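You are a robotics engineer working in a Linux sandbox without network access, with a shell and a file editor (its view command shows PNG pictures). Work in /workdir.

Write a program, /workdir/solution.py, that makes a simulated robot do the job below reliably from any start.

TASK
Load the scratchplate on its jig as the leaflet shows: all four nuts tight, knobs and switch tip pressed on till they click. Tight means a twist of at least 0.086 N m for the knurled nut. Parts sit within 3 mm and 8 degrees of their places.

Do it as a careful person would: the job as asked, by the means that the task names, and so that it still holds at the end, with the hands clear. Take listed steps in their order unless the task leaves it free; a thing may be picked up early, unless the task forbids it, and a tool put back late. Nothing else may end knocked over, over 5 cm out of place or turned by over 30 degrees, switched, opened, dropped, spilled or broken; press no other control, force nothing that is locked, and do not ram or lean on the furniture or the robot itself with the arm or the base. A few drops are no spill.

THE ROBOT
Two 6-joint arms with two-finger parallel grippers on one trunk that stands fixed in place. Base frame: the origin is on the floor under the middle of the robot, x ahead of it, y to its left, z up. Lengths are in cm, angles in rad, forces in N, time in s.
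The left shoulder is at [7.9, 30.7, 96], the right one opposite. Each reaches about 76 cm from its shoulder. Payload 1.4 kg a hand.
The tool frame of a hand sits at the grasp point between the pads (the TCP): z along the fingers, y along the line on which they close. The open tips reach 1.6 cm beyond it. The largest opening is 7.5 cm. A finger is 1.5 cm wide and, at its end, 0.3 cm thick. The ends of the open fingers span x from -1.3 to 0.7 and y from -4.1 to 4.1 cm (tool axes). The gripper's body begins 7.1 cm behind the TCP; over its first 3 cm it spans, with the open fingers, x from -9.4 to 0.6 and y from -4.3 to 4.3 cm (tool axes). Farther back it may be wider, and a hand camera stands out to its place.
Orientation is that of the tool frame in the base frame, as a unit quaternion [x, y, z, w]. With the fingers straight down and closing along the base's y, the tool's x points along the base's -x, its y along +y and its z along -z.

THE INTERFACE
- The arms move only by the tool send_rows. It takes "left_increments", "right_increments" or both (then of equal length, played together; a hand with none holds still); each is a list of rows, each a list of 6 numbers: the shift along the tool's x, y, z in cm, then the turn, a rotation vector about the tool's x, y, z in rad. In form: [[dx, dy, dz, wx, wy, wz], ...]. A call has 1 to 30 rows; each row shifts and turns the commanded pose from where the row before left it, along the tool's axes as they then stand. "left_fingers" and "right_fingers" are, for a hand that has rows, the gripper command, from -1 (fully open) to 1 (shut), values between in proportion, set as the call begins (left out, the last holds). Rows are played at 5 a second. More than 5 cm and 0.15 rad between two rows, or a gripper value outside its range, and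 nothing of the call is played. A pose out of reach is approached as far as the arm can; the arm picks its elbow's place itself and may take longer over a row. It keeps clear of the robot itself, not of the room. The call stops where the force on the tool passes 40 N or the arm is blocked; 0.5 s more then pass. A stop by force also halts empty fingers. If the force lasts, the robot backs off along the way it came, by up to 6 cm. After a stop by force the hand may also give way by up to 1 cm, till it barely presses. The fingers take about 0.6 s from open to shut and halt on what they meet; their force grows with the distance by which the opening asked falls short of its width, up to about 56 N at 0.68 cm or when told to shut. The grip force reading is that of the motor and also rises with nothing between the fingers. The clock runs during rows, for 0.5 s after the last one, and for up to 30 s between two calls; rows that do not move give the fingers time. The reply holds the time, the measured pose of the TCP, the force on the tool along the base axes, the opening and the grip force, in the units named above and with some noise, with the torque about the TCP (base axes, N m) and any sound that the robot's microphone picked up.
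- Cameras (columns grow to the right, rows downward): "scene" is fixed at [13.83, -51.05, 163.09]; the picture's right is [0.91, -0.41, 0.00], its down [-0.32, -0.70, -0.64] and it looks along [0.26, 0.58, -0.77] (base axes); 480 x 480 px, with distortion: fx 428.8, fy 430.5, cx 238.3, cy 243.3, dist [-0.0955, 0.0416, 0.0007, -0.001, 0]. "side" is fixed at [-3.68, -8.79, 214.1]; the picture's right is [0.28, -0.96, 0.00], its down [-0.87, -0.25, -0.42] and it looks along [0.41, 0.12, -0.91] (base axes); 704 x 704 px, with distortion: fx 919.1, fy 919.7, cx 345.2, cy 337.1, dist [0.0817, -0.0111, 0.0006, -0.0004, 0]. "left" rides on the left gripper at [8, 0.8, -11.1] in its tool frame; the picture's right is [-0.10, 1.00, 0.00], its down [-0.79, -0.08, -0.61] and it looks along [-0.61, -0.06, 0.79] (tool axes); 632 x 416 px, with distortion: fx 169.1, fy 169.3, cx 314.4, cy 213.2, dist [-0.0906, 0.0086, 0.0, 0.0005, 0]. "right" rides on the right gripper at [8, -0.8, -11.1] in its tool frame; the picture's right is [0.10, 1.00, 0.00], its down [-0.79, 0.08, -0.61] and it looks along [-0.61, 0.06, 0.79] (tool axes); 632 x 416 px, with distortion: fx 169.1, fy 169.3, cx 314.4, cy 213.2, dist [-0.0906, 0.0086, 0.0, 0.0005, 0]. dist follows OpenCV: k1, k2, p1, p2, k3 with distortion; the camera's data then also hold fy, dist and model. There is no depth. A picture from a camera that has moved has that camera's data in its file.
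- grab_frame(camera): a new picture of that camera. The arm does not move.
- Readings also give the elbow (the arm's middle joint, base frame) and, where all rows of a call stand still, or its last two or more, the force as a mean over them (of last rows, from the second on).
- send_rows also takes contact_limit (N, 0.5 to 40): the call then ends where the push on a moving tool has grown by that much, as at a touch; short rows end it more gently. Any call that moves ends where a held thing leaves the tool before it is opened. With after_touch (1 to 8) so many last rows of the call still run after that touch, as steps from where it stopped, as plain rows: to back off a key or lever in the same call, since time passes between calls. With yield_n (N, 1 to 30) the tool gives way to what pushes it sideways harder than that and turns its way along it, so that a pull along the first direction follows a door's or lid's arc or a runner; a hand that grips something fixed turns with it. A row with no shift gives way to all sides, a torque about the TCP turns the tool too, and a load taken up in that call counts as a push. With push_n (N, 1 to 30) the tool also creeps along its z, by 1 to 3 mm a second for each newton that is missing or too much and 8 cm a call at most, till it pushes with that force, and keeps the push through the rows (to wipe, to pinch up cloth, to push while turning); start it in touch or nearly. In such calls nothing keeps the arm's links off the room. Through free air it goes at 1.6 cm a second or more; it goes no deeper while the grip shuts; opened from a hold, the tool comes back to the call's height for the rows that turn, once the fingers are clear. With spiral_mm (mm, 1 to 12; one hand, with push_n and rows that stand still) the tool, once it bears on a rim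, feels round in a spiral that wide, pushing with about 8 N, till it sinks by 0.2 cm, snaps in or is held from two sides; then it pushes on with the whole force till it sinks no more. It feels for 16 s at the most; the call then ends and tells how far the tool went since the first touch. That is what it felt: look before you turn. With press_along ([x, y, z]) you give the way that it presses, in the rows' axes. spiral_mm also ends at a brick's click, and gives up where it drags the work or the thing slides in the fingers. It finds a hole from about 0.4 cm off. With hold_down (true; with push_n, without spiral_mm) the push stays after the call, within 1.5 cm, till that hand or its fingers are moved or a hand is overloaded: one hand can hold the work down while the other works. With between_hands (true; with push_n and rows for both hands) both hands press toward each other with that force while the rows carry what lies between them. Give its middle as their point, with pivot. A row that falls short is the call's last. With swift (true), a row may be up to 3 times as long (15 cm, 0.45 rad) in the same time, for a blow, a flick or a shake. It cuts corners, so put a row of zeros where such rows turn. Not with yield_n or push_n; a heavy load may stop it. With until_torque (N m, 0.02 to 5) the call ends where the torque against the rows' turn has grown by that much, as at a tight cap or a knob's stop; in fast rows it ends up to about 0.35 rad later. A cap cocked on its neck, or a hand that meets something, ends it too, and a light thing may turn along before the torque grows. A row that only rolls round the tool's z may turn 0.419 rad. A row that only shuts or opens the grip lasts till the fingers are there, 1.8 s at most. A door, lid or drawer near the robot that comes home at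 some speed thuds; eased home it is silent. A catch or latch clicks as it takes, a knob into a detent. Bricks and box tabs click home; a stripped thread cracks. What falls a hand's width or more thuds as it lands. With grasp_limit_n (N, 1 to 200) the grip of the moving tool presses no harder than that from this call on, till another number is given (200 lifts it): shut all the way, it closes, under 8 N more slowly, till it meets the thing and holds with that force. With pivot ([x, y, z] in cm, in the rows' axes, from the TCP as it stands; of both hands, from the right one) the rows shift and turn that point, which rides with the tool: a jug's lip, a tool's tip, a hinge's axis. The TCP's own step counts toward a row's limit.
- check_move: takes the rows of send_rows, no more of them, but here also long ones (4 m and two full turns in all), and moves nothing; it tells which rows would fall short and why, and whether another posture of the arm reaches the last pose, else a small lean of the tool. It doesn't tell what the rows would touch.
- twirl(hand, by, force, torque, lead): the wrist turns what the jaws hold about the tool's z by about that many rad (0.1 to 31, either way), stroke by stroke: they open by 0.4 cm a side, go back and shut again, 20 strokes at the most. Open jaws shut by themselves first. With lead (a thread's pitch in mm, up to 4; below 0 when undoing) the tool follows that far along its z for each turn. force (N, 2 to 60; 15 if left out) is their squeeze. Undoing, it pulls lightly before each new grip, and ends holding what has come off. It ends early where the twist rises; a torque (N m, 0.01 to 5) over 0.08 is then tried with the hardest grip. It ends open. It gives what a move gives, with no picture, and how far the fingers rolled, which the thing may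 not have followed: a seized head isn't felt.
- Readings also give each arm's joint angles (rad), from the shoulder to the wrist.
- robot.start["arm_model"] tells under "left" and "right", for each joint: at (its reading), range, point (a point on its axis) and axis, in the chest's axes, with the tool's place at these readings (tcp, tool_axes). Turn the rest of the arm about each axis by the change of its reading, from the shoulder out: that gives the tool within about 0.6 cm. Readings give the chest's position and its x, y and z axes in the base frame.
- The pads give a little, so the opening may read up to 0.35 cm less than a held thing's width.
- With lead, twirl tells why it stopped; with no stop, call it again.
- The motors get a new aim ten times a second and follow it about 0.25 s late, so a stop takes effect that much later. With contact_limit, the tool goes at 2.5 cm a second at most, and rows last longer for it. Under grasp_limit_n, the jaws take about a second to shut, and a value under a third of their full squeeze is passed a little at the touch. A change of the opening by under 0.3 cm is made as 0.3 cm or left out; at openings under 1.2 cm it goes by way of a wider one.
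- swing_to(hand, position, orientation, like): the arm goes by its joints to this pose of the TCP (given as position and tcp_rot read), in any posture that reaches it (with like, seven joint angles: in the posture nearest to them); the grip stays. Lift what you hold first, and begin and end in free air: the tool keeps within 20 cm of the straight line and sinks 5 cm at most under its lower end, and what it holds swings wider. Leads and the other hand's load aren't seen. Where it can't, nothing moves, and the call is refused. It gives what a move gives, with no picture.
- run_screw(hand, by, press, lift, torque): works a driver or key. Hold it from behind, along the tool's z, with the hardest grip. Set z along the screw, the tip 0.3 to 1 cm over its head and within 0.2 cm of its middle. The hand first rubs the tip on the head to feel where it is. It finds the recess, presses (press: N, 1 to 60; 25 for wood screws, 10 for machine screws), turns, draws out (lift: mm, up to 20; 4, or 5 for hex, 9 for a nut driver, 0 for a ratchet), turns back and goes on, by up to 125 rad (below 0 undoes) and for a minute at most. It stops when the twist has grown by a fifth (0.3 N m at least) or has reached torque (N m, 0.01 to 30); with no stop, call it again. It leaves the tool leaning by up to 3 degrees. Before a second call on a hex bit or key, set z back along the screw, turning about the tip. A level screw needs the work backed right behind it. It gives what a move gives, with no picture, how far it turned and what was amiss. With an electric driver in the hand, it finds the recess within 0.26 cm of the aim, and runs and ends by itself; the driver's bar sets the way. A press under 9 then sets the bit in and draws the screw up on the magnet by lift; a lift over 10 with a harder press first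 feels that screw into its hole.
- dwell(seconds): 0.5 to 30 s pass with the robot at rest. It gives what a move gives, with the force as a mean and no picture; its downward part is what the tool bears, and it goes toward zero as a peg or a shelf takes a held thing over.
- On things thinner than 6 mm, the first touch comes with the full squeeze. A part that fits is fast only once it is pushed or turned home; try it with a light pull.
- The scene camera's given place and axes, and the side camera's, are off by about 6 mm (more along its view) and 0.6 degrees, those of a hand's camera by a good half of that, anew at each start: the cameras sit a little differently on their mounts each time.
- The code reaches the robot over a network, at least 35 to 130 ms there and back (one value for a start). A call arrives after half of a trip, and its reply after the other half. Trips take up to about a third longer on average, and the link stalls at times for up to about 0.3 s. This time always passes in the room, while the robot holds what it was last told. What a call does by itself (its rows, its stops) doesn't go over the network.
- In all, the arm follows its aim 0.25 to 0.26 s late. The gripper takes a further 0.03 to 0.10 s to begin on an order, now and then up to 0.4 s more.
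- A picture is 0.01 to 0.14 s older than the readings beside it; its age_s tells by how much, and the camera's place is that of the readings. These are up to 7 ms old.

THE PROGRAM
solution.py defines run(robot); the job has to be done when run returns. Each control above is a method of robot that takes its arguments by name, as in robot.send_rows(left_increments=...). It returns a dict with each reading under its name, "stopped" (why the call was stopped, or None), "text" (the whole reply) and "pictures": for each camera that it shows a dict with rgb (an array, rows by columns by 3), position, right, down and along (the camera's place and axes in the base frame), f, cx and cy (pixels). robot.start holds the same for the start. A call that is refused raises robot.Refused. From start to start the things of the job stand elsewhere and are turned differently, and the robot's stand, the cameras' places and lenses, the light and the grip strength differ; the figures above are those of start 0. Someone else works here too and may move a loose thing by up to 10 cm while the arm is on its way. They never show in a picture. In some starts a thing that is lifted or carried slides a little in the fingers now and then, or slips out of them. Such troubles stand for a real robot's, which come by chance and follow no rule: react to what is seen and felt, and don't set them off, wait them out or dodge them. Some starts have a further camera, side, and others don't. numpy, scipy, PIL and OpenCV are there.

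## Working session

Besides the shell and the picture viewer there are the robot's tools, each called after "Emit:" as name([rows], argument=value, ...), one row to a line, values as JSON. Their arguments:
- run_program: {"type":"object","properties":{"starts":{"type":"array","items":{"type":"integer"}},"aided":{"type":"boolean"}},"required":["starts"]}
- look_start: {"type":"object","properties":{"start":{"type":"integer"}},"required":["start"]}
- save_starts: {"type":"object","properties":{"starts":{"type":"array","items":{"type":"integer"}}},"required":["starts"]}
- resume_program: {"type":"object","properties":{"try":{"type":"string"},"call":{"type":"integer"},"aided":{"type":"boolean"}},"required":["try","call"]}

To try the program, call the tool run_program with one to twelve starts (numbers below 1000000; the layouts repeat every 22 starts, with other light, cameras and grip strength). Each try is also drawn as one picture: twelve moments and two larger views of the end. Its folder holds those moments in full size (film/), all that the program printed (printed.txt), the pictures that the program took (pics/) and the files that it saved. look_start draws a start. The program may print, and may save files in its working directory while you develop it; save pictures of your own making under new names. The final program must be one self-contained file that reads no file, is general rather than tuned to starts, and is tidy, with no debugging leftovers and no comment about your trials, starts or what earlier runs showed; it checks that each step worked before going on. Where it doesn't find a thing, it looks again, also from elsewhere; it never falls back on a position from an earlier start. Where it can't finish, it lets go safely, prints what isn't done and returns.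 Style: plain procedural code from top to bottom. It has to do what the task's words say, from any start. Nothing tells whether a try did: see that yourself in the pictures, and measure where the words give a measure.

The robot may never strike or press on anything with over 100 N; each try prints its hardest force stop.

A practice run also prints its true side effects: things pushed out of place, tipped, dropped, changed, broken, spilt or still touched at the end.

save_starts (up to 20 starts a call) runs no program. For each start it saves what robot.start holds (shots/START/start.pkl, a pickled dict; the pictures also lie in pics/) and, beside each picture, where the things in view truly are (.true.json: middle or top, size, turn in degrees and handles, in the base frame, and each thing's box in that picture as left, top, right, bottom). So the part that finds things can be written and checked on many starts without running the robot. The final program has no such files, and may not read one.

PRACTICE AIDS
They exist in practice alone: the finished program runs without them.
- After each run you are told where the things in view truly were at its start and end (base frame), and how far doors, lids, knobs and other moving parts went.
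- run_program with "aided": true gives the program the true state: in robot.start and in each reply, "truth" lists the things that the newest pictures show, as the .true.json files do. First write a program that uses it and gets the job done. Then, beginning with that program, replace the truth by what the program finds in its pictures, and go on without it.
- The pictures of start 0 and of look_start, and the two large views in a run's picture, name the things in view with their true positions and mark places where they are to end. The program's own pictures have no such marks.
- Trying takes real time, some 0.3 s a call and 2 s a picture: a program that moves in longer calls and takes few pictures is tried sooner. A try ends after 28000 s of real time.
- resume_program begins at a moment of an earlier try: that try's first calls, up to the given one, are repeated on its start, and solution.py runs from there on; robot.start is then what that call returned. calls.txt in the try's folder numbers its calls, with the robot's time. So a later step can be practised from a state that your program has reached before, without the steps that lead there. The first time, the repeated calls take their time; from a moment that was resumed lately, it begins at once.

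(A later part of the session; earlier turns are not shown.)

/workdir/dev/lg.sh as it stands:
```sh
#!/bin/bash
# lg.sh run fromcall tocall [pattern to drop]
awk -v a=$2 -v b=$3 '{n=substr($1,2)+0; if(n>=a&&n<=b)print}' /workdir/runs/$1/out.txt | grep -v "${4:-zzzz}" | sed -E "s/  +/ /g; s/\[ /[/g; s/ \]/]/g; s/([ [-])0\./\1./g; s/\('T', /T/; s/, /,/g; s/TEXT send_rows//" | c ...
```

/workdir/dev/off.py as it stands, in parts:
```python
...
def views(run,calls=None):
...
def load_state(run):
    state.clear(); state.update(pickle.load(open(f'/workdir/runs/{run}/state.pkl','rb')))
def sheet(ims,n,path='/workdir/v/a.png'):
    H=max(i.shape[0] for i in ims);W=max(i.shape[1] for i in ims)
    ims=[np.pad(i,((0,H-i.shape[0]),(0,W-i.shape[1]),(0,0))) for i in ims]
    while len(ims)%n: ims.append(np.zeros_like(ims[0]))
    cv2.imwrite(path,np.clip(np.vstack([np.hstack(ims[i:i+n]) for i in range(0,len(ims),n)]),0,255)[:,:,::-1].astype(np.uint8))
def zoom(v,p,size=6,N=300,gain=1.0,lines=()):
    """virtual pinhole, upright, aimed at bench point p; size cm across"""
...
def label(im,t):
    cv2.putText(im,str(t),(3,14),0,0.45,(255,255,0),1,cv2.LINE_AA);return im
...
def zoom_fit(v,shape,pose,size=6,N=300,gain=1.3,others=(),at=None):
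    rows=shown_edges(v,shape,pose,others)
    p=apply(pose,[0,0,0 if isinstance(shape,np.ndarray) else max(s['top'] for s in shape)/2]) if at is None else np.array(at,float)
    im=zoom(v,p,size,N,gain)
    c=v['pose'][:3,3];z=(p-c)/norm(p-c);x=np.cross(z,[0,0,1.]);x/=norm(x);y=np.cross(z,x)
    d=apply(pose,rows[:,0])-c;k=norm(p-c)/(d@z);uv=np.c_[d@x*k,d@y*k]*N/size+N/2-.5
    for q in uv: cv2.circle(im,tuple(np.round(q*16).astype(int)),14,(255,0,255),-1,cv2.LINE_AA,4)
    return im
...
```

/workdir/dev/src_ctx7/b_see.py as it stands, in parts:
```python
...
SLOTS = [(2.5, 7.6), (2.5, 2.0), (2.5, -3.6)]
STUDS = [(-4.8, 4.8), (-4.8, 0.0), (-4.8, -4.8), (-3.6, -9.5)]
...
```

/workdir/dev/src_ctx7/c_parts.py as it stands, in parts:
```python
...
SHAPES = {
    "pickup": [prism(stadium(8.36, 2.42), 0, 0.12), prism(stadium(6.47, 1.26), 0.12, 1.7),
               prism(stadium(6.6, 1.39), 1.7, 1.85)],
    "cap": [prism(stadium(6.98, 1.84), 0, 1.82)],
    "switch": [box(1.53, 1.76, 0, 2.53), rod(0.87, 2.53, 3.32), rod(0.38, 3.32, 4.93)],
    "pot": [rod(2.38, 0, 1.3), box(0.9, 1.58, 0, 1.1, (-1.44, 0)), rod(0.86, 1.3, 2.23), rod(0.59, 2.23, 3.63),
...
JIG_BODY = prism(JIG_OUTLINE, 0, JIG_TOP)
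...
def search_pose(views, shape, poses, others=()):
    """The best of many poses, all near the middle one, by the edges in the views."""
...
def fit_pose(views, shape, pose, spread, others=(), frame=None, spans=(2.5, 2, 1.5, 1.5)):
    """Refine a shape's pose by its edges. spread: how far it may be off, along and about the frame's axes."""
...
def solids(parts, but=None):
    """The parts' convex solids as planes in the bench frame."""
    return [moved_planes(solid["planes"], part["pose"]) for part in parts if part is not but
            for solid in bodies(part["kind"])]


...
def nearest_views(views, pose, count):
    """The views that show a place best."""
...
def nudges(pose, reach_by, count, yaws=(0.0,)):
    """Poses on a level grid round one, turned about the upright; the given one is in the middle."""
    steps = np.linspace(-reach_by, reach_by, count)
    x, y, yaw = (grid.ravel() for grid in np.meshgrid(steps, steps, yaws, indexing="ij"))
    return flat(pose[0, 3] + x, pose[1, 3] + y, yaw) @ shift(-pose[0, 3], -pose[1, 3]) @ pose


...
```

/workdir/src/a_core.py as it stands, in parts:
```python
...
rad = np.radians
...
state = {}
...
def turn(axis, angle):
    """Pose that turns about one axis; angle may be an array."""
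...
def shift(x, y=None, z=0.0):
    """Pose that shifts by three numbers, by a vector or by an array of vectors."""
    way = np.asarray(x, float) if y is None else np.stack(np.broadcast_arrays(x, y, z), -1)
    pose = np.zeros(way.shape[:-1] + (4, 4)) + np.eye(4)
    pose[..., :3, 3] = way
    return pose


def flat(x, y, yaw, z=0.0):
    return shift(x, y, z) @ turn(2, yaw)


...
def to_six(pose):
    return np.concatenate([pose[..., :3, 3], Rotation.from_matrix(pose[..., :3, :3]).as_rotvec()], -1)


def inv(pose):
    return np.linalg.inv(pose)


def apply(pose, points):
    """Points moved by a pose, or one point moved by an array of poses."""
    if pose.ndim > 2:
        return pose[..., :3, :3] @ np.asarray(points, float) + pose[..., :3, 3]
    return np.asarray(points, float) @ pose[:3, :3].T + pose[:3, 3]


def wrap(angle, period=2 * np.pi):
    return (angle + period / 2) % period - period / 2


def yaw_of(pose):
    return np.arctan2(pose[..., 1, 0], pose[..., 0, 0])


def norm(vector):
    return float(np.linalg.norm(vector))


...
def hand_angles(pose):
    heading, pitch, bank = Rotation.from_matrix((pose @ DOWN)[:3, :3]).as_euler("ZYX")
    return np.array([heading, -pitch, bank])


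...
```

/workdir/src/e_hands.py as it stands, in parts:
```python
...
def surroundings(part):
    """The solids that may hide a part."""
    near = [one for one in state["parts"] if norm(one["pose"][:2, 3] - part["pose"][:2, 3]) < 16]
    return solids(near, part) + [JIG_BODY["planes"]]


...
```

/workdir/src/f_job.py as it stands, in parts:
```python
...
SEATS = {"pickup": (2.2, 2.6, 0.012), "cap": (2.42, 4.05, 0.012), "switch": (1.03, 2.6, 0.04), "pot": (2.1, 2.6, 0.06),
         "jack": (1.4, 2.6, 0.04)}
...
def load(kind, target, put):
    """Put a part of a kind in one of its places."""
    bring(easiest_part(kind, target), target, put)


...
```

```bash
cd /workdir && grep -H "DROPPED\|BLOCKED" runs/023_*/out.txt | cut -c10-200; dev/lg.sh 023_start50 170 999 "align"; echo; dev/lg.sh 023_start52 155 999 "align"
```

```text
start49/out.txt:[101 176s] DROPPED pickup [-21.052   4.734  11.577] ('T', [-23.4, 1.4], -39.0, 106, [-0.5, 2.4])
[170 320s] pick cap left [.645 .6 .]
[171 320s] fit .724 .148 [-.099 -.043 . . -. -.002] (111,125)
[173 325s] lag [.056 .047 .078 -.001 .004 -.003] width 1.8 1.84 15.5 T[-21.5,-12.1],126.0,0,[.0,1.9])
[174 325s] held .716 [-.071 .007 -.048 .006 .003 .002] (61,89)
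[176 330s] slid? .439 .496 [.3 -. -.3 -. . -.] [2.525 1.583 5.354] T[2.4,1.6],90.0,1,[5.2,7.1])
[185 343s] peck [. .] .0 [-.139 .014 -.256]
[187 347s] down [.009 -.01 .184 .001 -.007 -.] (267,278) T[2.4,2.0],90.0,0,[2.4,4.3])
[192 353s] sits? .492 .274 [.08 . .45 . -.129 .] T[2.4,2.0],90.0,0,[2.4,4.3])
[192 353s] CK cap
[192 353s] plan cap left True -6.25
[193 362s] pick cap left [-1.136 .679 .524]
[194 362s] fit .534 .33 [-.097 .042 -. . -. -.005] (77,89)
[196 369s] lag [-.191 .166 -.21 .003 .015 -.001] width .0 1.84 19.5 T[7.1,-14.7],80.0,0,[.0,1.8])
[198 371s] plan cap left True -6.32
[199 377s] pick cap left [-1.14 .679 .524]
[200 377s] fit .112 .002 [.48 .712 . . . .054] (70,86)
[208 392s] real 413.336 cpu 46.4 rss 270

[156 256s] sits? .681 .609 [-.08 -.08 .45 . .129 .] T[2.4,2.1],-90.0,0,[2.4,4.3])
[156 256s] CK cap
[156 256s] plan cap left True -1.459
[157 262s] pick cap left [-1.759 .1 -.]
[158 262s] fit .748 .032 [-.026 .004 . -. . .001] (155,155)
[160 267s] lag [-.022 -.037 .018 .006 .001 .003] width 1.79 1.84 16.6 T[-24.2,-5.3],-11.0,0,[.0,1.8])
[161 267s] held .717 [-.003 .003 .011 .004 -.002 .008] (125,125)
[164 278s] slid? .699 .699 [.075 . -.075 -. . .] [2.529 -3.654 5.308] T[2.5,-3.7],90.0,1,[5.3,7.2])
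[168 284s] peck [. .] .0 [-.104 .062 -.442]
[170 288s] down [.048 -.064 .036 .001 .003 .002] (311,314) T[2.4,-3.5],90.0,0,[2.4,4.3])
[175 294s] sits? .741 .657 [.08 -.08 .45 . . .] T[2.4,-3.6],90.0,0,[2.4,4.3])
[175 294s] CK cap
[175 294s] plan pot left True -.04
[176 298s] pick pot left [.196 .2 -.]
[177 298s] fit .301 .546 [.012 .03 -. -. -. .007] (240,244)
[179 303s] lag [.042 -.021 .012 -. .003 .002] width 2.25 2.38 43.1 T[-11.9,-19.5],-68.0,0,[.1,3.8])
[180 303s] held .463 [-.339 .015 .072 -. . -.007] (196,199)
[182 307s] slid? .383 .384 [.15 . -.225 -. -. .] [-4.785 .155 3.918] T[-5.5,.2],-91.0,0,[4.0,7.7])
[186 314s] peck [. .] .0 [-.026 -.034 -.179]
[187 316s] peck [.05 .094] .014 [-.022 .027 -.177]
[188 320s] peck [.148 .029] -.04 [.065 -.021 -.184]
[189 322s] peck [.08 .194] .048 [.011 -. -.208]
[190 325s] peck [.086 .223] -.014 [.019 .153 -.175]
[191 328s] peck [-.107 -.011] -.054 [-.221 -.069 -.213]
[193 331s] down [-.144 -.055 .373 .008 -.004 -.053] (234,239) T[-5.6,.0],-95.0,3,[2.5,6.3])
[196 334s] slid? .398 .394 [.075 . . . -. -.] [-4.883 -.191 2.781] T[-5.5,-.2],-92.0,3,[2.8,6.7])
[206 347s] peck [.06 -.132] .116 [.043 -.193 -.141]
[207 351s] peck [.248 .11] -.107 [.235 .151 -.142]
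[208 354s] peck [-.122 .147] .041 [-.11 .138 -.146]
[209 356s] peck [.224 -.024] .046 [.254 -.004 -.418]
[211 359s] down [.275 -.003 -.012 -.001 . .047] (232,234) T[-5.2,.0],-89.0,3,[2.1,6.0])
[216 365s] sits? .238 .324 [-.08 .04 .45 . -.237 .] T[-5.2,.0],-88.0,0,[2.1,5.8])
[216 365s] plan pot left True -.04
[217 367s] pick pot left [-.216 .432 .051]
[218 367s] fit .237 .378 [.337 .15 -.081 .031 . .126] (276,289)
[220 373s] lag [-.037 .018 .051 -.001 .002 .003] width 2.28 2.38 42.6 T[-5.2,.0],-89.0,1,[2.1,5.8])
[221 373s] held .34 [.034 .086 -.085 .034 -.001 .072] (235,244)
[223 376s] slid? .35 .367 [-.3 . .15 -. .15 -.] [-4.846 .131 3.905] T[-5.2,.1],-91.0,13,[3.2,7.6])
[226 381s] peck [. .] .0 [.024 -.02 -.054]
[227 384s] peck [-.089 .048] .014 [.024 .017 -.056]
[228 386s] peck [-.159 .014] -.04 [.014 .017 -.086]
[229 390s] peck [-.189 -.069] .048 [.012 .017 -.094]
[230 392s] peck [-.253 -.047] -.014 [-.017 -.027 -.096]
[231 395s] peck [-.291 .066] -.054 [-.121 .104 -.026]
[234 398s] slid? .312 .368 [-.3 -. . -. .3 -.] [-4.814 -.065 2.878] T[-5.2,-.1],-91.0,12,[2.3,6.7])
[238 404s] peck [-.222 -.187] .116 [-.037 -.082 -.036]
[239 407s] peck [.056 -.045] -.107 [.084 -.164 -.133]
[240 410s] peck [.007 .152] .041 [-.061 .1 -.011]
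[241 413s] peck [.103 .125] .046 [.099 .023 -.163]
[242 416s] peck [-.225 -.049] -.109 [-.159 -.067 -.032]
[243 420s] peck [.116 .253] .115 [.212 .089 -.128]
[246 422s] slid? .3 .346 [-.3 . -. . .3 .] [-4.747 .003 2.772] T[-5.1,-.1],-90.0,13,[2.2,6.6])
[250 429s] peck [.024 .301] -.06 [.021 .035 -.142]
[251 432s] peck [.012 .34] -.026 [.047 .131 -.124]
[252 434s] peck [-.116 -.121] .098 [-.119 -.065 -.027]
[253 438s] peck [.217 .026] -.119 [.178 .027 -.153]
[254 441s] peck [-.078 -.164] .077 [-.066 -.009 -.043]
[255 444s] peck [-.081 -.241] .005 [.009 -.113 -.13]
[257 445s] slid? .29 .342 [-.3 . . . .3 -.] [-4.81 .029 2.793] T[-5.2,-.1],-91.0,12,[2.2,6.6])
[265 456s] slid? .272 .295 [-.3 . .225 -. . .] [-16.026 -6.945 1.014] T[-16.6,-7.4],-52.0,4,[.6,4.5])
[269 465s] plan pot left True -.04
[271 469s] pick pot left [.454 .2 .]
[272 469s] fit .302 .409 [.11 -.1 -. -. -. -.003] (107,107)
[274 474s] lag [-.047 .079 .003 -.002 . -.001] width 2.25 2.38 42.7 T[-16.3,-7.6],-52.0,0,[.0,3.7])
[275 474s] held .396 [.018 -.006 .009 -. -.004 .004] (41,41)
[277 478s] slid? .42 .425 [.3 -. -.225 . -. -.] [-4.801 -.08 3.798] T[-5.3,-.1],-90.0,0,[3.8,7.6])
[284 488s] peck [. .] .0 [.019 .009 -.376]
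[286 490s] down [.078 -.028 -.022 .002 -.006 .001] (231,234) T[-5.3,.0],-90.0,0,[2.1,5.8])
[291 496s] sits? .291 .321 [-.08 .04 .45 . -.237 .] T[-5.3,.0],-90.0,0,[2.1,5.8])
[291 496s] CK pot
[291 496s] plan pot left True -.807
[292 500s] pick pot left [.297 -.2 .]
[293 500s] fit .394 .662 [.018 .008 -. . -. .285] (56,56)
[295 505s] lag [.133 .045 -.17 -.001 -.009 -.001] width .78 .86 42.4 T[-26.1,4.0],5.0,0,[.0,3.7])
[296 505s] held .427 [-.081 .056 .179 .01 -.007 -.045] (132,135)
[298 510s] slid? .267 .424 [-.9 . -.9 -. -.3 -.] [-4.732 -4.827 3.764] T[-5.2,-4.7],-106.0,0,[3.7,7.4])
[300 515s] slid? .151 .275 [.675 -. .3 -. .15 .] [-17.086 -6.979 .601] T[-16.7,-7.7],-59.0,20,[.7,5.4])
[304 523s] plan pot left True -.04
[305 527s] pick pot left [.644 .2 .]
[306 527s] fit .305 .477 [.027 .566 -. . -. -.232] (89,90)
[306 527s] plan pot left True -.04
[307 530s] pick pot left [.412 .2 .]
[308 530s] fit .304 .429 [-.002 .031 -. -. -. .] (81,81)
[310 535s] lag [.025 -.019 .006 .002 .002 .002] width 2.25 2.38 42.1 T[-17.5,-7.1],-55.0,1,[.0,3.7])
[311 535s] held .341 [-.264 -.01 .048 .005 .002 .007] (30,30)
[313 538s] slid? .395 .395 [.15 . -.225 -. . .] [-4.882 -4.801 3.774] T[-5.5,-4.8],-90.0,1,[3.8,7.5])
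[316 543s] peck [. .] .0 [.029 .048 -.151]
[317 546s] peck [-.051 -.099] .014 [-.045 .006 -.169]
[318 549s] peck [.03 -.164] -.04 [-.007 -.066 -.157]
[319 552s] peck [.16 -.096] .048 [.153 -.013 -.236]
[321 554s] down [.262 -.041 .01 .003 -.004 .047] (212,216) T[-5.2,-4.8],-88.0,3,[2.1,6.0])
[326 560s] sits? .248 .333 [-.08 .08 .45 . -.237 .] T[-5.2,-4.8],-88.0,0,[2.1,5.8])
[326 560s] plan pot left True -.04
[327 563s] pick pot left [-.216 .432 .051]
[328 563s] fit .232 .349 [.372 .077 -.09 .019 -. .12] (246,251)
[336 577s] real 640.907 cpu 47.966 rss 277
```

```bash
cd /workdir && grep -h "sits?" runs/023_*/out.txt | sed -E "s/  +/ /g; s/\[ /[/g; s/([ [-])0\./\1./g; s/\('T', /T/; s/, /,/g" | awk '{d=$5-$4; if (d>-0.03) print}' | cut -c1-150; echo; grep -h "  down" runs/023_*/out.txt | sed -E "s/\[ +/[/g" | awk '{print $6, $(NF-1), $NF}' | sed 's/\]).*//; s/\[//' | sort -k2,2 -k1,1n | awk '{k=$2" "$3; if(k!=p){printf "\n%s: ",k;p=k}; printf "%s ",$1}'
```

```text
[201 380s] sits? .158 .144 [.08 .08 .45 . -.237 . ] T[-5.3,-.1],-90.0,0,[2.1,5.8])
[245 461s] sits? .455 .6 [.08 -.08 .45 . .3 . ] T[-3.7,-9.5],-89.0,0,[1.4,4.5])
[283 523s] sits? .466 .574 [.08 -.04 .45 . .3 . ] T[-3.7,-9.5],-89.0,0,[1.4,4.5])
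[302 559s] sits? .112 .163 [-.08 . .6 . .3 . ] T[-4.9,4.7],91.0,0,[1.0,6.0])
[444 804s] sits? .265 .249 [-.08 .08 .6 . -.3 . ] T[-5.2,-4.8],-88.0,0,[2.1,5.8])
[488 884s] sits? .171 .177 [-.08 -.04 .45 . -.3 . ] T[-4.9,4.7],90.0,0,[1.0,6.0])
[216 365s] sits? .238 .324 [-.08 .04 .45 . -.237 . ] T[-5.2,.0],-88.0,0,[2.1,5.8])
[291 496s] sits? .291 .321 [-.08 .04 .45 . -.237 . ] T[-5.3,.0],-90.0,0,[2.1,5.8])
[326 560s] sits? .248 .333 [-.08 .08 .45 . -.237 . ] T[-5.2,-4.8],-88.0,0,[2.1,5.8])
[385 698s] sits? .34 .616 [.08 .08 1.2 . .3 . ] T[2.4,-3.6],90.0,0,[2.4,4.3])
[193 336s] sits? .617 .632 [-.08 -.04 .45 . -.108 . ] T[2.5,-3.84],-45.0,0,[2.2,4.1])
[331 588s] sits? .237 .3 [-.08 .04 .6 . -.3 . ] T[-5.31,-.22],-45.0,0,[2.1,5.8])
[416 740s] sits? .249 .323 [-.08 .04 .6 . -.3 . ] T[-5.17,-.22],-45.0,0,[2.1,5.8])
[433 769s] sits? .154 .236 [-.08 -.08 .6 . -.3 . ] T[-5.2,-5.1],-45.0,0,[2.1,5.8])
[368 632s] sits? .159 .175 [-.08 . .6 . -.3 . ] T[-5.2,.0],-88.0,0,[2.1,5.8])
[388 667s] sits? .169 .168 [-.08 .08 .6 . -.3 . ] T[-5.2,-4.9],-90.0,0,[2.1,5.8])
[500 867s] sits? .11 .114 [.04 -.08 .9 . .3 . ] T[-4.9,4.8],-89.0,0,[1.0,6.0])


0.0, 1.8: 0.011 0.067 
1.0, 6.0: -0.051 -0.001 0.138 
1.4, 4.5: 0.012 0.023 0.031 
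1.5, 4.7: 0.135 
112) None: 0.126 
113) None: 0.177 
2.1, 5.8: -0.022 
2.1, 5.9: -0.022 
2.1, 6.0: -0.012 
2.1, 5.8: -0.001 
2.1, 6.0: 0.01 
2.1, 5.8: 0.012 0.015 0.019 0.025 0.03 
2.2, 4.2: -0.019 
2.2, 4.1: -0.011 -0.007 -0.006 -0.005 0.001 0.005 
2.2, 4.2: 0.015 
2.2, 4.1: 0.018 0.018 
2.2, 4.2: 0.02 
2.2, 4.1: 0.022 
2.2, 4.2: 0.023 0.042 
2.2, 4.1: 0.044 0.051 
2.2, 4.2: 0.052 
2.2, 4.1: 0.054 
2.2, 4.2: 0.065 
2.2, 5.9: 0.086 
2.2, 4.1: 0.092 
2.2, 5.9: 0.099 
2.2, 4.2: 0.103 
2.2, 4.1: 0.13 
2.2, 4.2: 0.137 
2.2, 4.1: 0.2 
2.2, 4.2: 0.2 
2.2, 4.1: 0.205 
2.4, 4.3: 0.004 0.018 0.027 0.036 0.042 0.046 0.046 0.048 0.057 0.058 0.059 0.067 
2.4, 4.4: 0.08 
2.4, 4.3: 0.082 0.1 
2.4, 4.5: 0.134 
2.4, 4.3: 0.184 0.191 
2.4, 4.4: 0.289 
2.4, 6.2: 0.343 
2.5, 4.3: 0.045 
2.5, 4.5: 0.333 
2.5, 6.3: 0.373 
4.3, 4.8: -0.075 -0.045 -0.024 -0.009 0.007 
4.5, 4.9: 0.04 0.057 0.122 
4.6, 6.5: -0.042 
```

```bash
cd /workdir && dev/lg.sh 023_start57 64 999 "align\|  lag\|sits" | W=140 cut -c1-150 | awk '!/peck/ || NR%4==0' | head -100
```

```text
[64 110s] fit .589 .492 [.087 -.031 . -. -. -.] (252,283)
[67 115s] held .59 [-.191 .004 .29 .002 -.006 .008] (203,262)
[72 126s] slid? .63 .634 [.225 -. -.075 . -. .] [2.474 1.873 3.937] T[2.0,1.9],-90.0,1,[3.9,5.9])
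[75 131s] peck [. .] .0 [.093 .066 -.095]
[79 143s] peck [-.137 .022] -.003 [-.173 .076 -.11]
[82 147s] slid? .64 .653 [-.375 . .075 -. . -.] [2.481 1.935 2.895] T[2.0,1.9],-90.0,1,[2.9,4.9])
[89 159s] peck [.2 -.136] -.021 [.34 -.106 -.074]
[93 171s] peck [-.282 -.161] .023 [-.068 -.091 -.064]
[95 172s] slid? .636 .642 [-.3 . .075 -. . .] [2.526 1.762 2.993] T[2.1,1.8],-90.0,1,[3.0,5.0])
[107 192s] peck [-.21 -.302] .02 [-.012 -.252 -.079]
[112 202s] slid? .598 .651 [-.375 . -.075 -. -. -.] [2.63 1.882 3.048] T[2.0,1.9],-90.0,0,[2.9,4.9])
[120 215s] slid? .476 .516 [-.3 -. -.075 . -. -.] [-17.876 -3.838 .822] T[-18.5,-3.6],-119.0,1,[.7,2.7])
[124 222s] plan pickup left True -.44
[127 228s] pick pickup left [-.517 .7 .]
[128 228s] fit .65 .453 [-.266 .051 -. -. . .001] (278,318)
[131 233s] held .52 [-.073 .001 .089 .012 .004 .013] (232,299)
[135 240s] slid? .64 .642 [.3 . -.075 . -. .] [2.377 1.99 3.79] T[2.1,2.0],-89.0,0,[3.8,5.7])
[140 250s] peck [-.075 .053] .003 [-.023 .148 -.079]
[144 262s] peck [.09 .036] -.011 [.092 .046 -.152]
[146 263s] slid? .658 .667 [-.375 -. .15 . . -.] [2.474 2.006 2.813] T[2.2,2.0],-89.0,0,[2.8,4.8])
[155 279s] peck [.162 .156] .008 [.226 .243 -.056]
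[160 290s] slid? .648 .65 [-.3 . .15 . -. .] [2.526 2.098 3.01] T[2.3,2.1],-89.0,0,[3.0,5.0])
[167 305s] peck [-.267 -.198] -.024 [-.294 -.107 -.058]
[171 312s] slid? .681 .689 [-.375 -. .15 . . .] [2.402 1.989 2.792] T[2.2,2.0],-89.0,0,[2.8,4.7])
[181 327s] slid? .515 .523 [-.3 . .15 . . -.] [-18.035 -3.971 .802] T[-18.4,-3.9],-119.0,0,[.8,2.7])
[185 335s] plan pickup left True -.44
[187 339s] pick pickup left [-.516 .7 .]
[188 339s] fit .645 .46 [-.047 .097 -. . . .01] (275,315)
[191 344s] held .54 [.104 .007 .072 .004 .007 .] (234,298)
[194 350s] slid? .353 .66 [.15 . -.6 -. -. -.] [2.456 1.864 3.763] T[2.3,1.8],-90.0,1,[3.2,5.3])
[197 358s] slid? .531 .531 [. . -. -. -. .] [-17.854 -3.781 .684] T[-18.2,-3.7],-118.0,1,[.7,2.7])
[201 365s] plan pickup left True -.44
[203 369s] pick pickup left [-.507 .7 .]
[204 369s] fit .675 .446 [-.018 .033 -. . . .007] (277,317)
[207 374s] held .54 [.003 .006 .176 .003 .007 .01] (230,296)
[210 380s] slid? .626 .634 [.3 -. -.075 . . .] [2.389 2.091 3.788] T[2.1,2.1],-90.0,1,[3.8,5.8])
[219 392s] peck [. .] .0 [-.036 .07 -.161]
[223 401s] down [.218 -.014 -.019 -.004 -.004 -.01] (312,320) T[2.5,2.0],-90.0,1,[2.2,4.2])
[228 406s] CK pickup
[228 406s] plan pickup left True -.44
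[231 416s] pick pickup left [1.468 .7 .]
[232 416s] fit .606 .448 [.03 .011 -. -. . -.002] (134,136)
[235 421s] held .538 [-.066 -.002 .047 .008 .008 .012] (111,120)
[239 432s] slid? .59 .593 [.3 -. -.075 . -. -.] [2.562 -3.641 3.947] T[2.3,-3.6],90.0,1,[3.9,5.9])
[245 444s] peck [-.138 -.026] -.008 [-.141 -.03 -.07]
[250 455s] down [.194 -.071 .042 .002 -.009 -.012] (279,283) T[2.4,-3.7],90.0,1,[2.2,4.2])
[255 461s] CK pickup
[255 461s] plan cap left True -1.126
[257 470s] pick cap left [.026 .6 -.]
[258 470s] fit .693 .122 [.018 .065 . -. -. -.01] (206,217)
[261 475s] held .625 [.031 .011 -.02 .005 -.002 .002] (135,171)
[263 481s] slid? .398 .407 [.3 . -.15 -. -. -.] [2.323 7.505 5.317] T[2.3,7.5],90.0,0,[5.3,7.1])
[273 496s] peck [-.033 -.084] .003 [-.074 -.012 -.155]
[277 508s] peck [-.138 -.235] -.011 [.087 -.063 -.017]
[279 509s] slid? .41 .42 [.3 -. -.075 -. . .] [2.604 7.378 4.515] T[2.6,7.4],90.0,1,[4.4,6.4])
[291 529s] peck [-.356 -.043] .008 [-.165 .008 .043]
[296 540s] slid? .427 .435 [.225 . -.075 . -. -.] [2.543 7.43 4.491] T[2.5,7.4],90.0,1,[4.4,6.3])
[308 557s] down [.046 .01 .08 -.005 -.004 -.015] (265,283) T[2.5,7.6],89.0,1,[2.4,4.4])
[313 563s] CK cap
[313 563s] plan cap left True -1.338
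[315 573s] pick cap left [-1.989 .6 .]
[316 573s] fit .502 .683 [-.136 .031 -. -. . -.006] (0,24)
[319 578s] held .467 [-.204 .018 .243 .011 .006 .008] (0,20)
[323 587s] slid? .264 .457 [-1.425 . -.9 . -.3 -.] [2.532 2.017 5.281] T[2.1,2.0],91.0,1,[5.0,6.9])
[325 592s] slid? .368 .575 [.9 -. .15 -. .3 .] [-17.902 -5.033 .704] T[-17.1,-5.5],67.0,15,[.0,3.6])
[329 599s] plan cap left True -1.14
[331 604s] pick cap left [-.424 .7 -.]
[332 604s] fit .483 .533 [-.807 .164 . . . .023] (243,278)
[332 604s] plan cap left True -1.14
[333 606s] pick cap left [-.401 .7 -.]
[334 606s] fit .544 .391 [.015 .013 . . . -.001] (251,281)
[337 611s] held .545 [-.072 .01 -.01 .003 -.008 .] (208,254)
[340 617s] slid? .391 .425 [.3 . -.3 . -. -.] [2.573 2.002 5.337] T[2.5,2.0],90.0,0,[5.2,7.0])
[346 628s] down [-.121 -.028 .191 .001 .008 -.003] (277,290) T[2.5,2.0],90.0,0,[2.4,4.3])
[351 633s] CK cap
[351 633s] plan cap left False -2.381
[353 640s] pick cap left [-.931 -.5 .]
[354 640s] fit .645 .244 [.104 .024 . . -. .009] (85,88)
[357 645s] held .487 [.023 . -.017 -. .001 .006] (100,107)
[360 652s] slid? .553 .681 [. . .525 -. .15 .] [-18.092 -4.946 .537] T[-18.2,-5.0],150.0,0,[.7,2.5])
[364 659s] plan cap left True -1.14
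[366 668s] pick cap left [1.047 .7 -.]
[367 668s] fit .633 .12 [-.053 .022 . -. . .007] (212,242)
[370 672s] held .447 [-.049 .005 -.014 .004 -.002 .002] (163,222)
[374 682s] slid? .325 .403 [-1.5 . -1.5 . -.3 .] [2.432 -3.462 5.264] T[2.3,-3.5],90.0,0,[5.3,7.1])
[380 692s] down [-.004 .037 .018 .001 -.006 -.001] (261,274) T[2.3,-3.6],90.0,0,[2.4,4.3])
[385 698s] plan cap left True -1.38
[386 701s] pick cap left [. .7 .]
[387 701s] fit .225 .236 [-.686 -.078 -.212 .008 -. -.026] (256,267)
[445 766s] real 770.046 cpu 45.731 rss 272
```

```bash
cd /workdir && cat >> dev/off.py <<'EOF'
KN={'pickup':'coil','cap':'cap','pot':'potent','switch':'toggle','jack':'jack','nut':'nut','knob':'knob','plate':'plate'}
def true_bench(run):
    st=pickle.load(open('/workdir/shots/%d/start.pkl'%(int(run.split('start')[1])%22),'rb'))
    import re
    T=json.load(open(glob.glob('/workdir/shots/%d/pics/*scene.true.json'%(int(run.split('start')[1])%22))[0]))
    T=T if isinstance(T,list) else T['things']
    n=np.array([t['centre'] for t in T if 'nut' in t['name']]);y=rad([t for t in T if 'nut' in t['name']][0]['yaw']+90)
    return flat(*n.mean(0)[:2],y,74)@shift(20.7,25.1)
OFF={'pot':0.35}
def true_of(v,part,B):
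    """upright truth pose nearest to a part"""
    kind=part['kind'];T=[t for t in v['truth'] or [] if KN.get(kind,'zz') in t['name']]
    if not T: return None
    t=min(T,key=lambda t:norm(apply(inv(B),t['centre'])[:2]-part['pose'][:2,3]))
    P=inv(B)@flat(t['centre'][0],t['centre'][1],rad(t['yaw']+90),t['foot_top_z'][0])@shift(OFF.get(kind,0),0)
    if kind not in('pot','plate') and abs(wrap(yaw_of(P)-yaw_of(part['pose'])))>1.6: P=P@turn(2,np.pi)
    return P
def held_of(v): return [p for p,h in zip(v['parts'],v['held']) if h][0]
EOF
cat > dev/u1.py <<'EOF'
exec(open('/workdir/dev/off.py').read())
ims=[]
for run,calls in (('023_start57',(67,72)),('023_start52',(180,182)),('023_start57',(319,323))):
    load_state(run);B=true_bench(run);print(to_six(inv(B)@state['bench']))
    for v in views(run,calls):
        p=held_of(v);T=true_of(v,p,B);print(v['call'],to_six(inv(T)@p['pose']))
        at=apply(T,(-1.5*(p['kind']!='pot')*np.sign(T[0,0]),0,1.2));S=7 if p['kind']!='pot' else 5
        ims+=[label(zoom(v,at,S,330,1.6),v['call']),zoom_fit(v,SHAPES[p['kind']],p['pose'],S,330,1.6,at=at),zoom_fit(v,SHAPES[p['kind']],T,S,330,1.6,at=at)]
sheet(ims,6)
EOF
python3 dev/u1.py
```

```text
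[ 0.407 -1.098  0.     0.     0.    -0.009]
67 [0.219 0.018 0.051 0.001 0.003 0.007]
72 [ 0.474 -0.027  0.037  0.001 -0.001 -0.001]
[ 0.505  0.284  0.     0.     0.    -0.007]
180 [-0.011 -0.107 -0.091  0.002  0.002  0.017]
182 [ 0.366 -0.032 -0.082  0.002 -0.003  0.025]
[ 0.407 -1.098  0.     0.     0.    -0.009]
319 [ 0.012 -0.057  0.    -0.001  0.001 -0.005]
323 [-0.432 -0.01   0.281  0.     0.002 -0.016]
```

View /workdir/v/a.png

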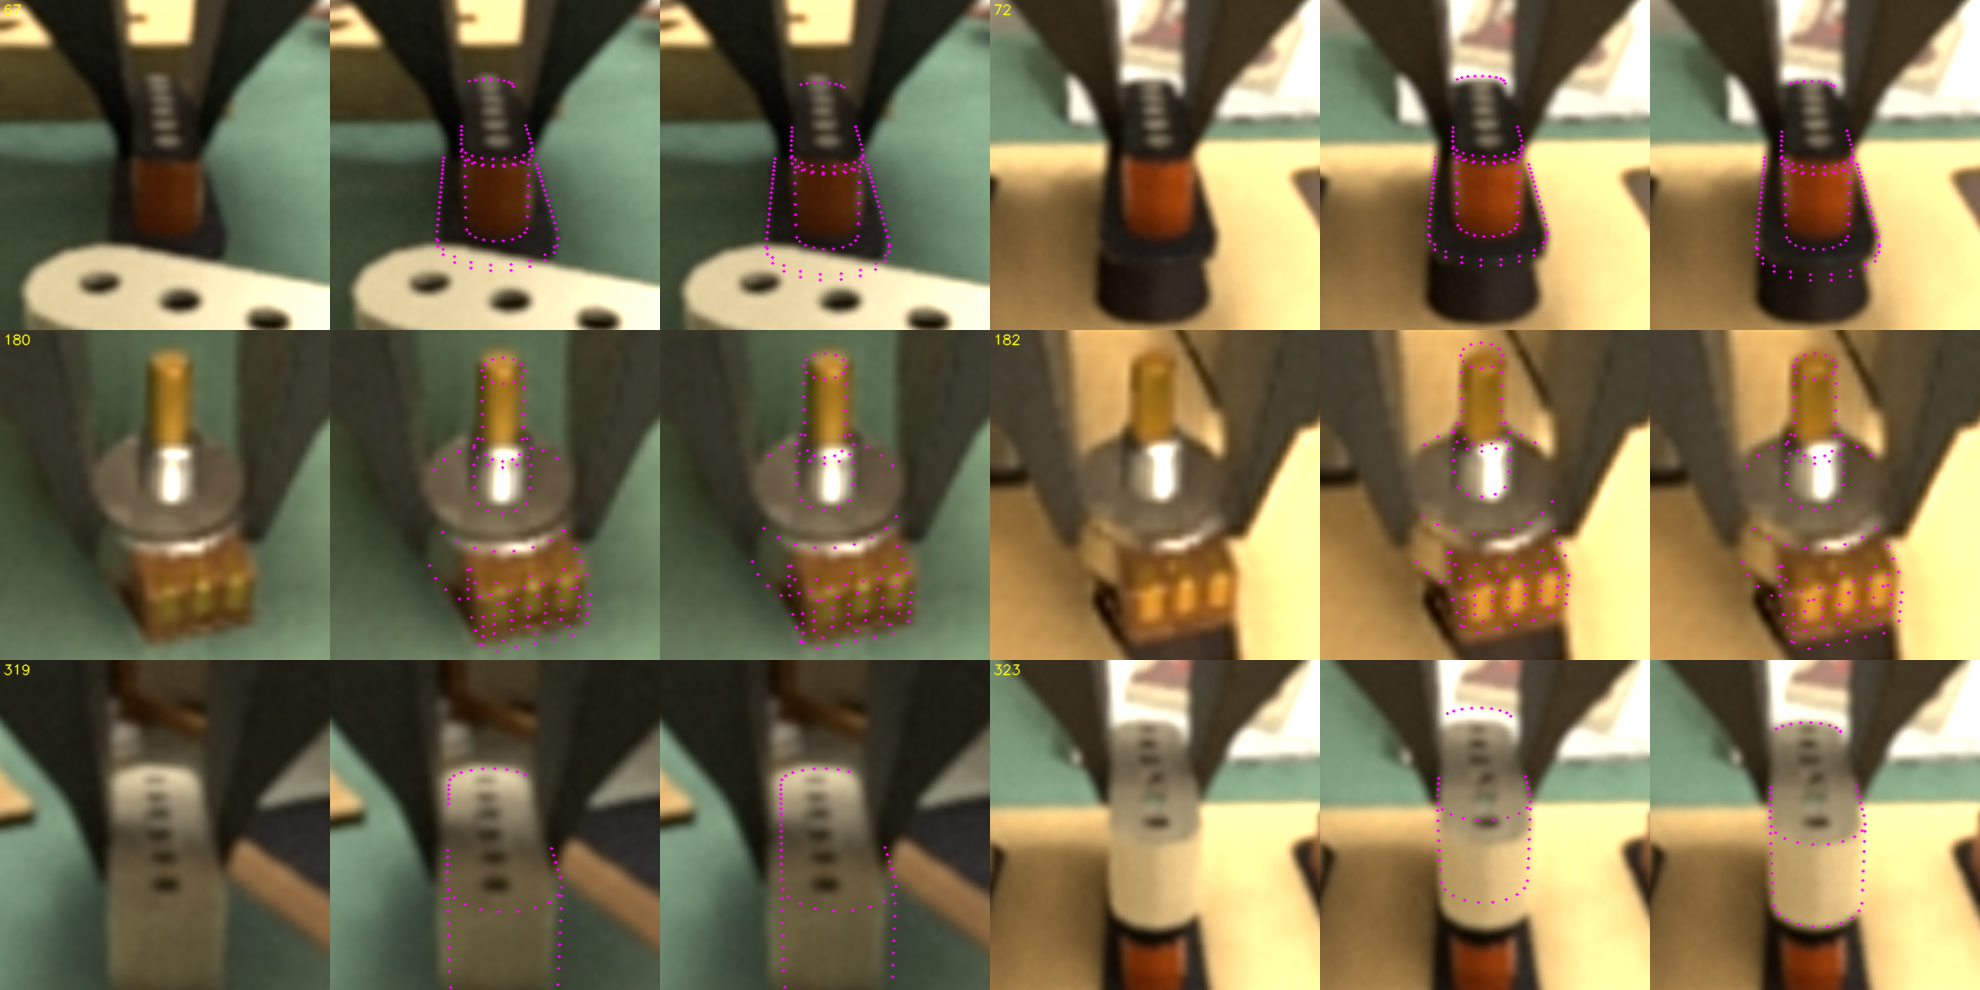

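```bash
cd /workdir && cat > dev/u2.py <<'EOF'
exec(open('/workdir/dev/off.py').read())
import re
rows=[]
for run in sorted(glob.glob('runs/023_*')):
    run=run[5:];L=open('runs/'+run+'/out.txt').read().split('\n');load_state(run)
    calls=[int(l[1:].split()[0]) for l in L if '  down' in l]
    for v in views(run,calls):
        p=held_of(v);k=p['kind']
        if k not in SEATS: continue
        places=SLOTS if k in('pickup','cap') else STUDS
        T=flat(*min(places,key=lambda q:norm(p['pose'][:2,3]-q)),np.pi*(abs(yaw_of(p['pose']))>2),SEATS[k][0])
        if p['pose'][2,3]>T[2,3]+0.25: continue
        state['parts']=v['parts'];o=surroundings(p)
        f,s=fit_pose([v],SHAPES[k],T,np.array([.3,.1,0,0,0,.03]),o,shift(T[:3,3]))
        g,s2=fit_pose([v],SHAPES[k],T,np.array([.3,.1,.3,0,0,.03]),o,shift(T[:3,3]))
        xs=np.arange(-.5,.51,.05);sc=[search_pose([v],SHAPES[k],nudges(shift(x,0)@T,0.02,3),o)[1] for x in xs]
        rows.append((k,hand_angles(v['tool'])[1],run[-2:],v['call'],(p['pose']-T)[[0,2],3],(f-T)[0,3],s,(g-T)[[0,2],3],xs[np.argmax(sc)]))
for r in sorted(rows,key=lambda r:r[:2]): print('%s %.2f %s %d believed %s fitx %.2f (%.2f) fitxz %s search %.2f'%r)
EOF
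python3 dev/u2.py
```

```text
cap -0.11 62 248 believed [-0.083  0.048] fitx -0.12 (0.57) fitxz [-0.073  0.202] search -0.20
cap -0.10 62 228 believed [0.007 0.004] fitx -0.00 (0.83) fitxz [-0.034  0.081] search -0.00
cap 0.10 62 206 believed [-0.063  0.046] fitx -0.04 (0.81) fitxz [-0.091  0.082] search -0.05
cap 0.10 52 170 believed [-0.048  0.036] fitx -0.03 (0.81) fitxz [-0.105  0.122] search -0.05
cap 0.19 52 151 believed [-0.046  0.042] fitx -0.03 (0.78) fitxz [-0.086  0.076] search -0.15
cap 0.21 52 134 believed [-0.091  0.058] fitx -0.05 (0.76) fitxz [-0.122  0.09 ] search -0.15
cap 0.50 44 177 believed [-0.027  0.082] fitx -0.09 (0.48) fitxz [-0.195  0.179] search 0.05
cap 0.50 44 149 believed [-0.045  0.059] fitx 0.03 (0.42) fitxz [-0.215  0.175] search 0.05
cap 0.50 44 125 believed [0.082 0.134] fitx -0.21 (0.45) fitxz [-0.194 -0.013] search 0.20
cap 0.60 57 308 believed [0.046 0.08 ] fitx 0.26 (0.54) fitxz [-0.089  0.154] search 0.40
cap 0.61 48 129 believed [-0.04  0.1 ] fitx 0.13 (0.72) fitxz [0.    0.071] search 0.05
cap 0.61 50 164 believed [-0.031  0.057] fitx 0.10 (0.55) fitxz [-0.186  0.116] search 0.15
cap 0.61 50 187 believed [0.009 0.184] fitx 0.10 (0.49) fitxz [-0.198  0.161] search 0.20
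cap 0.70 64 329 believed [0.118 0.046] fitx 0.17 (0.37) fitxz [-0.075  0.095] search 0.25
cap 0.70 57 346 believed [0.121 0.191] fitx 0.12 (0.60) fitxz [-0.063  0.059] search 0.05
cap 0.70 48 155 believed [0.022 0.027] fitx 0.10 (0.70) fitxz [-0.073  0.062] search -0.00
cap 0.70 57 380 believed [-0.004  0.018] fitx -0.13 (0.56) fitxz [-0.241  0.033] search -0.15
cap 0.70 48 183 believed [0.236 0.045] fitx 0.24 (0.64) fitxz [0.039 0.078] search 0.20
cap 0.71 64 311 believed [-0.025  0.067] fitx 0.09 (0.20) fitxz [-0.28   0.191] search 0.45
jack 0.30 44 240 believed [0.035 0.012] fitx -0.04 (0.54) fitxz [ 0.034 -0.074] search -0.00
jack 0.31 44 278 believed [0.038 0.031] fitx -0.05 (0.49) fitxz [ 0.177 -0.185] search 0.05
jack 0.50 64 477 believed [0.116 0.135] fitx 0.22 (0.39) fitxz [0.133 0.05 ] search 0.35
jack 0.61 48 458 believed [0.052 0.023] fitx 0.08 (0.59) fitxz [-0.011  0.036] search 0.25
pickup -0.40 62 188 believed [ 0.034 -0.007] fitx 0.01 (0.63) fitxz [ 0.01  -0.344] search -0.00
pickup 0.20 52 58 believed [0.057 0.02 ] fitx 0.07 (0.54) fitxz [0.002 0.067] search 0.15
pickup 0.20 52 87 believed [ 0.041 -0.006] fitx 0.03 (0.64) fitxz [-0.026  0.061] search 0.05
pickup 0.20 62 145 believed [-0.029  0.018] fitx -0.02 (0.52) fitxz [-0.084  0.07 ] search -0.00
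pickup 0.21 62 67 believed [0.08  0.205] fitx 0.06 (0.48) fitxz [0.002 0.06 ] search 0.10
pickup 0.21 62 89 believed [0.053 0.2  ] fitx 0.07 (0.50) fitxz [-0.009  0.081] search 0.15
pickup 0.21 62 56 believed [0.091 0.2  ] fitx 0.06 (0.56) fitxz [-0.004  0.07 ] search 0.10
pickup 0.50 44 77 believed [-0.003  0.018] fitx -0.01 (0.46) fitxz [-0.161  0.088] search 0.15
pickup 0.50 49 88 believed [0.084 0.001] fitx 0.05 (0.32) fitxz [ 0.09  -0.019] search 0.30
pickup 0.51 44 55 believed [0.015 0.051] fitx 0.04 (0.51) fitxz [0.024 0.017] search 0.15
pickup 0.51 49 57 believed [0.003 0.137] fitx 0.03 (0.32) fitxz [ 0.053 -0.017] search 0.25
pickup 0.60 52 110 believed [-0.051  0.022] fitx -0.09 (0.47) fitxz [-0.084  0.047] search -0.05
pickup 0.60 57 56 believed [0.043 0.005] fitx 0.09 (0.37) fitxz [ 0.309 -0.099] search 0.20
pickup 0.61 48 59 believed [0.034 0.054] fitx 0.07 (0.60) fitxz [-0.068  0.069] search 0.25
pickup 0.61 50 63 believed [0.093 0.023] fitx 0.01 (0.46) fitxz [-0.212  0.138] search 0.25
pickup 0.61 50 83 believed [0.001 0.103] fitx 0.10 (0.49) fitxz [-0.217  0.157] search 0.25
pickup 0.70 50 140 believed [0.168 0.065] fitx 0.33 (0.64) fitxz [0.196 0.045] search 0.30
pickup 0.71 64 273 believed [0.206 0.13 ] fitx 0.26 (0.40) fitxz [ 0.306 -0.018] search 0.15
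pickup 0.71 64 237 believed [ 0.172 -0.011] fitx 0.19 (0.37) fitxz [-0.058  0.046] search 0.30
pickup 0.71 57 223 believed [ 0.218 -0.019] fitx 0.20 (0.41) fitxz [-0.012  0.074] search 0.30
pickup 0.71 64 136 believed [ 0.191 -0.005] fitx 0.18 (0.41) fitxz [0.119 0.033] search 0.35
pickup 0.71 48 79 believed [0.097 0.052] fitx 0.16 (0.60) fitxz [-0.098  0.088] search 0.25
pickup 0.72 57 250 believed [0.194 0.042] fitx 0.26 (0.61) fitxz [0.198 0.021] search 0.35
pickup 0.76 62 165 believed [-0.045  0.015] fitx -0.02 (0.56) fitxz [-0.04   0.049] search -0.05
pickup 0.81 44 103 believed [0.157 0.044] fitx 0.35 (0.71) fitxz [0.195 0.032] search 0.50
pickup 0.89 48 102 believed [0.056 0.092] fitx 0.56 (0.59) fitxz [0.011 0.064] search 0.50
pot 0.20 62 411 believed [0.029 0.015] fitx 0.02 (0.40) fitxz [0.011 0.002] search 0.15
pot 0.20 62 326 believed [0.019 0.012] fitx 0.11 (0.40) fitxz [ 0.125 -0.019] search 0.15
pot 0.20 52 211 believed [ 0.275 -0.012] fitx 0.06 (0.29) fitxz [-0.097  0.121] search 0.30
pot 0.20 52 286 believed [ 0.078 -0.022] fitx 0.02 (0.40) fitxz [-0.148  0.212] search 0.10
pot 0.21 52 321 believed [0.262 0.01 ] fitx 0.04 (0.32) fitxz [-0.111  0.196] search 0.35
pot 0.31 62 428 believed [ 0.114 -0.001] fitx 0.19 (0.36) fitxz [0.06  0.115] search 0.20
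pot 0.31 44 196 believed [0.046 0.019] fitx 0.01 (0.39) fitxz [-0.004  0.031] search -0.00
pot 0.40 64 363 believed [ 0.335 -0.022] fitx -0.00 (0.38) fitxz [ 0.046 -0.039] search 0.40
pot 0.40 48 333 believed [0.06  0.025] fitx 0.10 (0.42) fitxz [-0.189  0.202] search 0.15
pot 0.41 64 383 believed [0.116 0.086] fitx 0.03 (0.43) fitxz [0.012 0.013] search 0.40
pot 0.41 48 439 believed [0.266 0.099] fitx 0.08 (0.44) fitxz [-0.014  0.038] search 0.40
pot 0.50 44 220 believed [0.001 0.03 ] fitx -0.01 (0.27) fitxz [-0.04   0.166] search -0.10
switch 0.41 44 297 believed [0.199 0.138] fitx 0.17 (0.41) fitxz [0.128 0.019] search 0.15
switch 0.41 48 483 believed [ 0.185 -0.051] fitx 0.05 (0.51) fitxz [ 0.134 -0.069] search -0.00
switch 0.51 64 495 believed [ 0.172 -0.001] fitx 0.08 (0.46) fitxz [0.029 0.025] search 0.05
```

```bash
cd /workdir && cat > dev/u3.py <<'EOF'
exec(open('/workdir/dev/off.py').read())
from collections import defaultdict
R=defaultdict(list)
for run in sorted(glob.glob('runs/023_*')):
    run=run[5:];load_state(run);V=views(run);B=true_bench(run)
    S=[v for v in V if not v['parts'] and v['fixed'] and v['agree'][0]>200]
    parts=[v for v in V if v['parts']][0]['parts'];state['parts']=parts
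    for p in parts:
        if p['kind'] in('pickup','cap','pot','jack','switch','knob'):
            W=nearest_views(S,p['pose'],6)
            g,s=fit_pose(W,SHAPES[p['kind']],p['pose'],np.array([.3,.3,.3,0,0,.03]),surroundings(p),shift(p['pose'][:3,3]))
            T=true_of(dict(truth=V[0]['truth'] or []),p,B)
            if s>0.3: R['loose '+p['kind']].append([g[2,3],s,norm(g[:2,3])])
    # seated, hand empty
    for k in SEATS:
        for place in (SLOTS if k in('pickup','cap') else STUDS):
            W=[]
            for v in V:
                P=[p for p in v['parts'] if p['placed'] and norm(p['pose'][:2,3]-place)<0.1]
                if len(P) and P[-1]['kind']==k and len(P)==1+(k=='cap') and not any(q['kind']=='plate' and q['placed'] for q in v['parts']) and v['fixed'] and not any(v['held']): W.append(v)
                if k=='cap' and len(P)==2 and v['fixed'] and not any(v['held']) and not any(q['kind']=='plate' and q['placed'] for q in v['parts']): W.append(v)
            if len(W)>2:
                T=shift(*place,SEATS[k][0]);W=nearest_views(W,T,8);state['parts']=[p for p in W[0]['parts'] if norm(p['pose'][:2,3]-place)>0.5]
                g,s=fit_pose(W,SHAPES[k],T,np.array([.1,.1,.3,0,0,.03]),solids(state['parts'])+[JIG_BODY['planes']],shift(T[:3,3]))
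                R['seat '+k].append([g[2,3]-T[2,3],s,g[0,3]-T[0,3]])
for k in sorted(R):
    a=np.array(R[k]);print(k,len(a),'z median %.3f sd %.3f'%(np.median(a[:,0]),a[:,0].std()),'fit %.2f'%a[:,1].mean(),'x/dist %.3f'%np.median(a[:,2]))
EOF
python3 dev/u3.py
```

```text
loose cap 24 z median 0.008 sd 0.035 fit 0.74 x/dist 20.200
loose jack 8 z median 0.001 sd 0.026 fit 0.67 x/dist 29.249
loose knob 16 z median 0.060 sd 0.053 fit 0.76 x/dist 42.752
loose pickup 24 z median 0.060 sd 0.041 fit 0.66 x/dist 18.396
loose pot 16 z median 0.059 sd 0.038 fit 0.51 x/dist 29.847
loose switch 8 z median 0.001 sd 0.044 fit 0.44 x/dist 18.990
seat cap 19 z median 0.076 sd 0.024 fit 0.75 x/dist -0.027
seat jack 3 z median -0.008 sd 0.018 fit 0.45 x/dist 0.019
seat pickup 23 z median 0.042 sd 0.042 fit 0.51 x/dist 0.024
seat pot 8 z median 0.113 sd 0.045 fit 0.40 x/dist 0.001
seat switch 2 z median -0.025 sd 0.020 fit 0.63 x/dist 0.021
```

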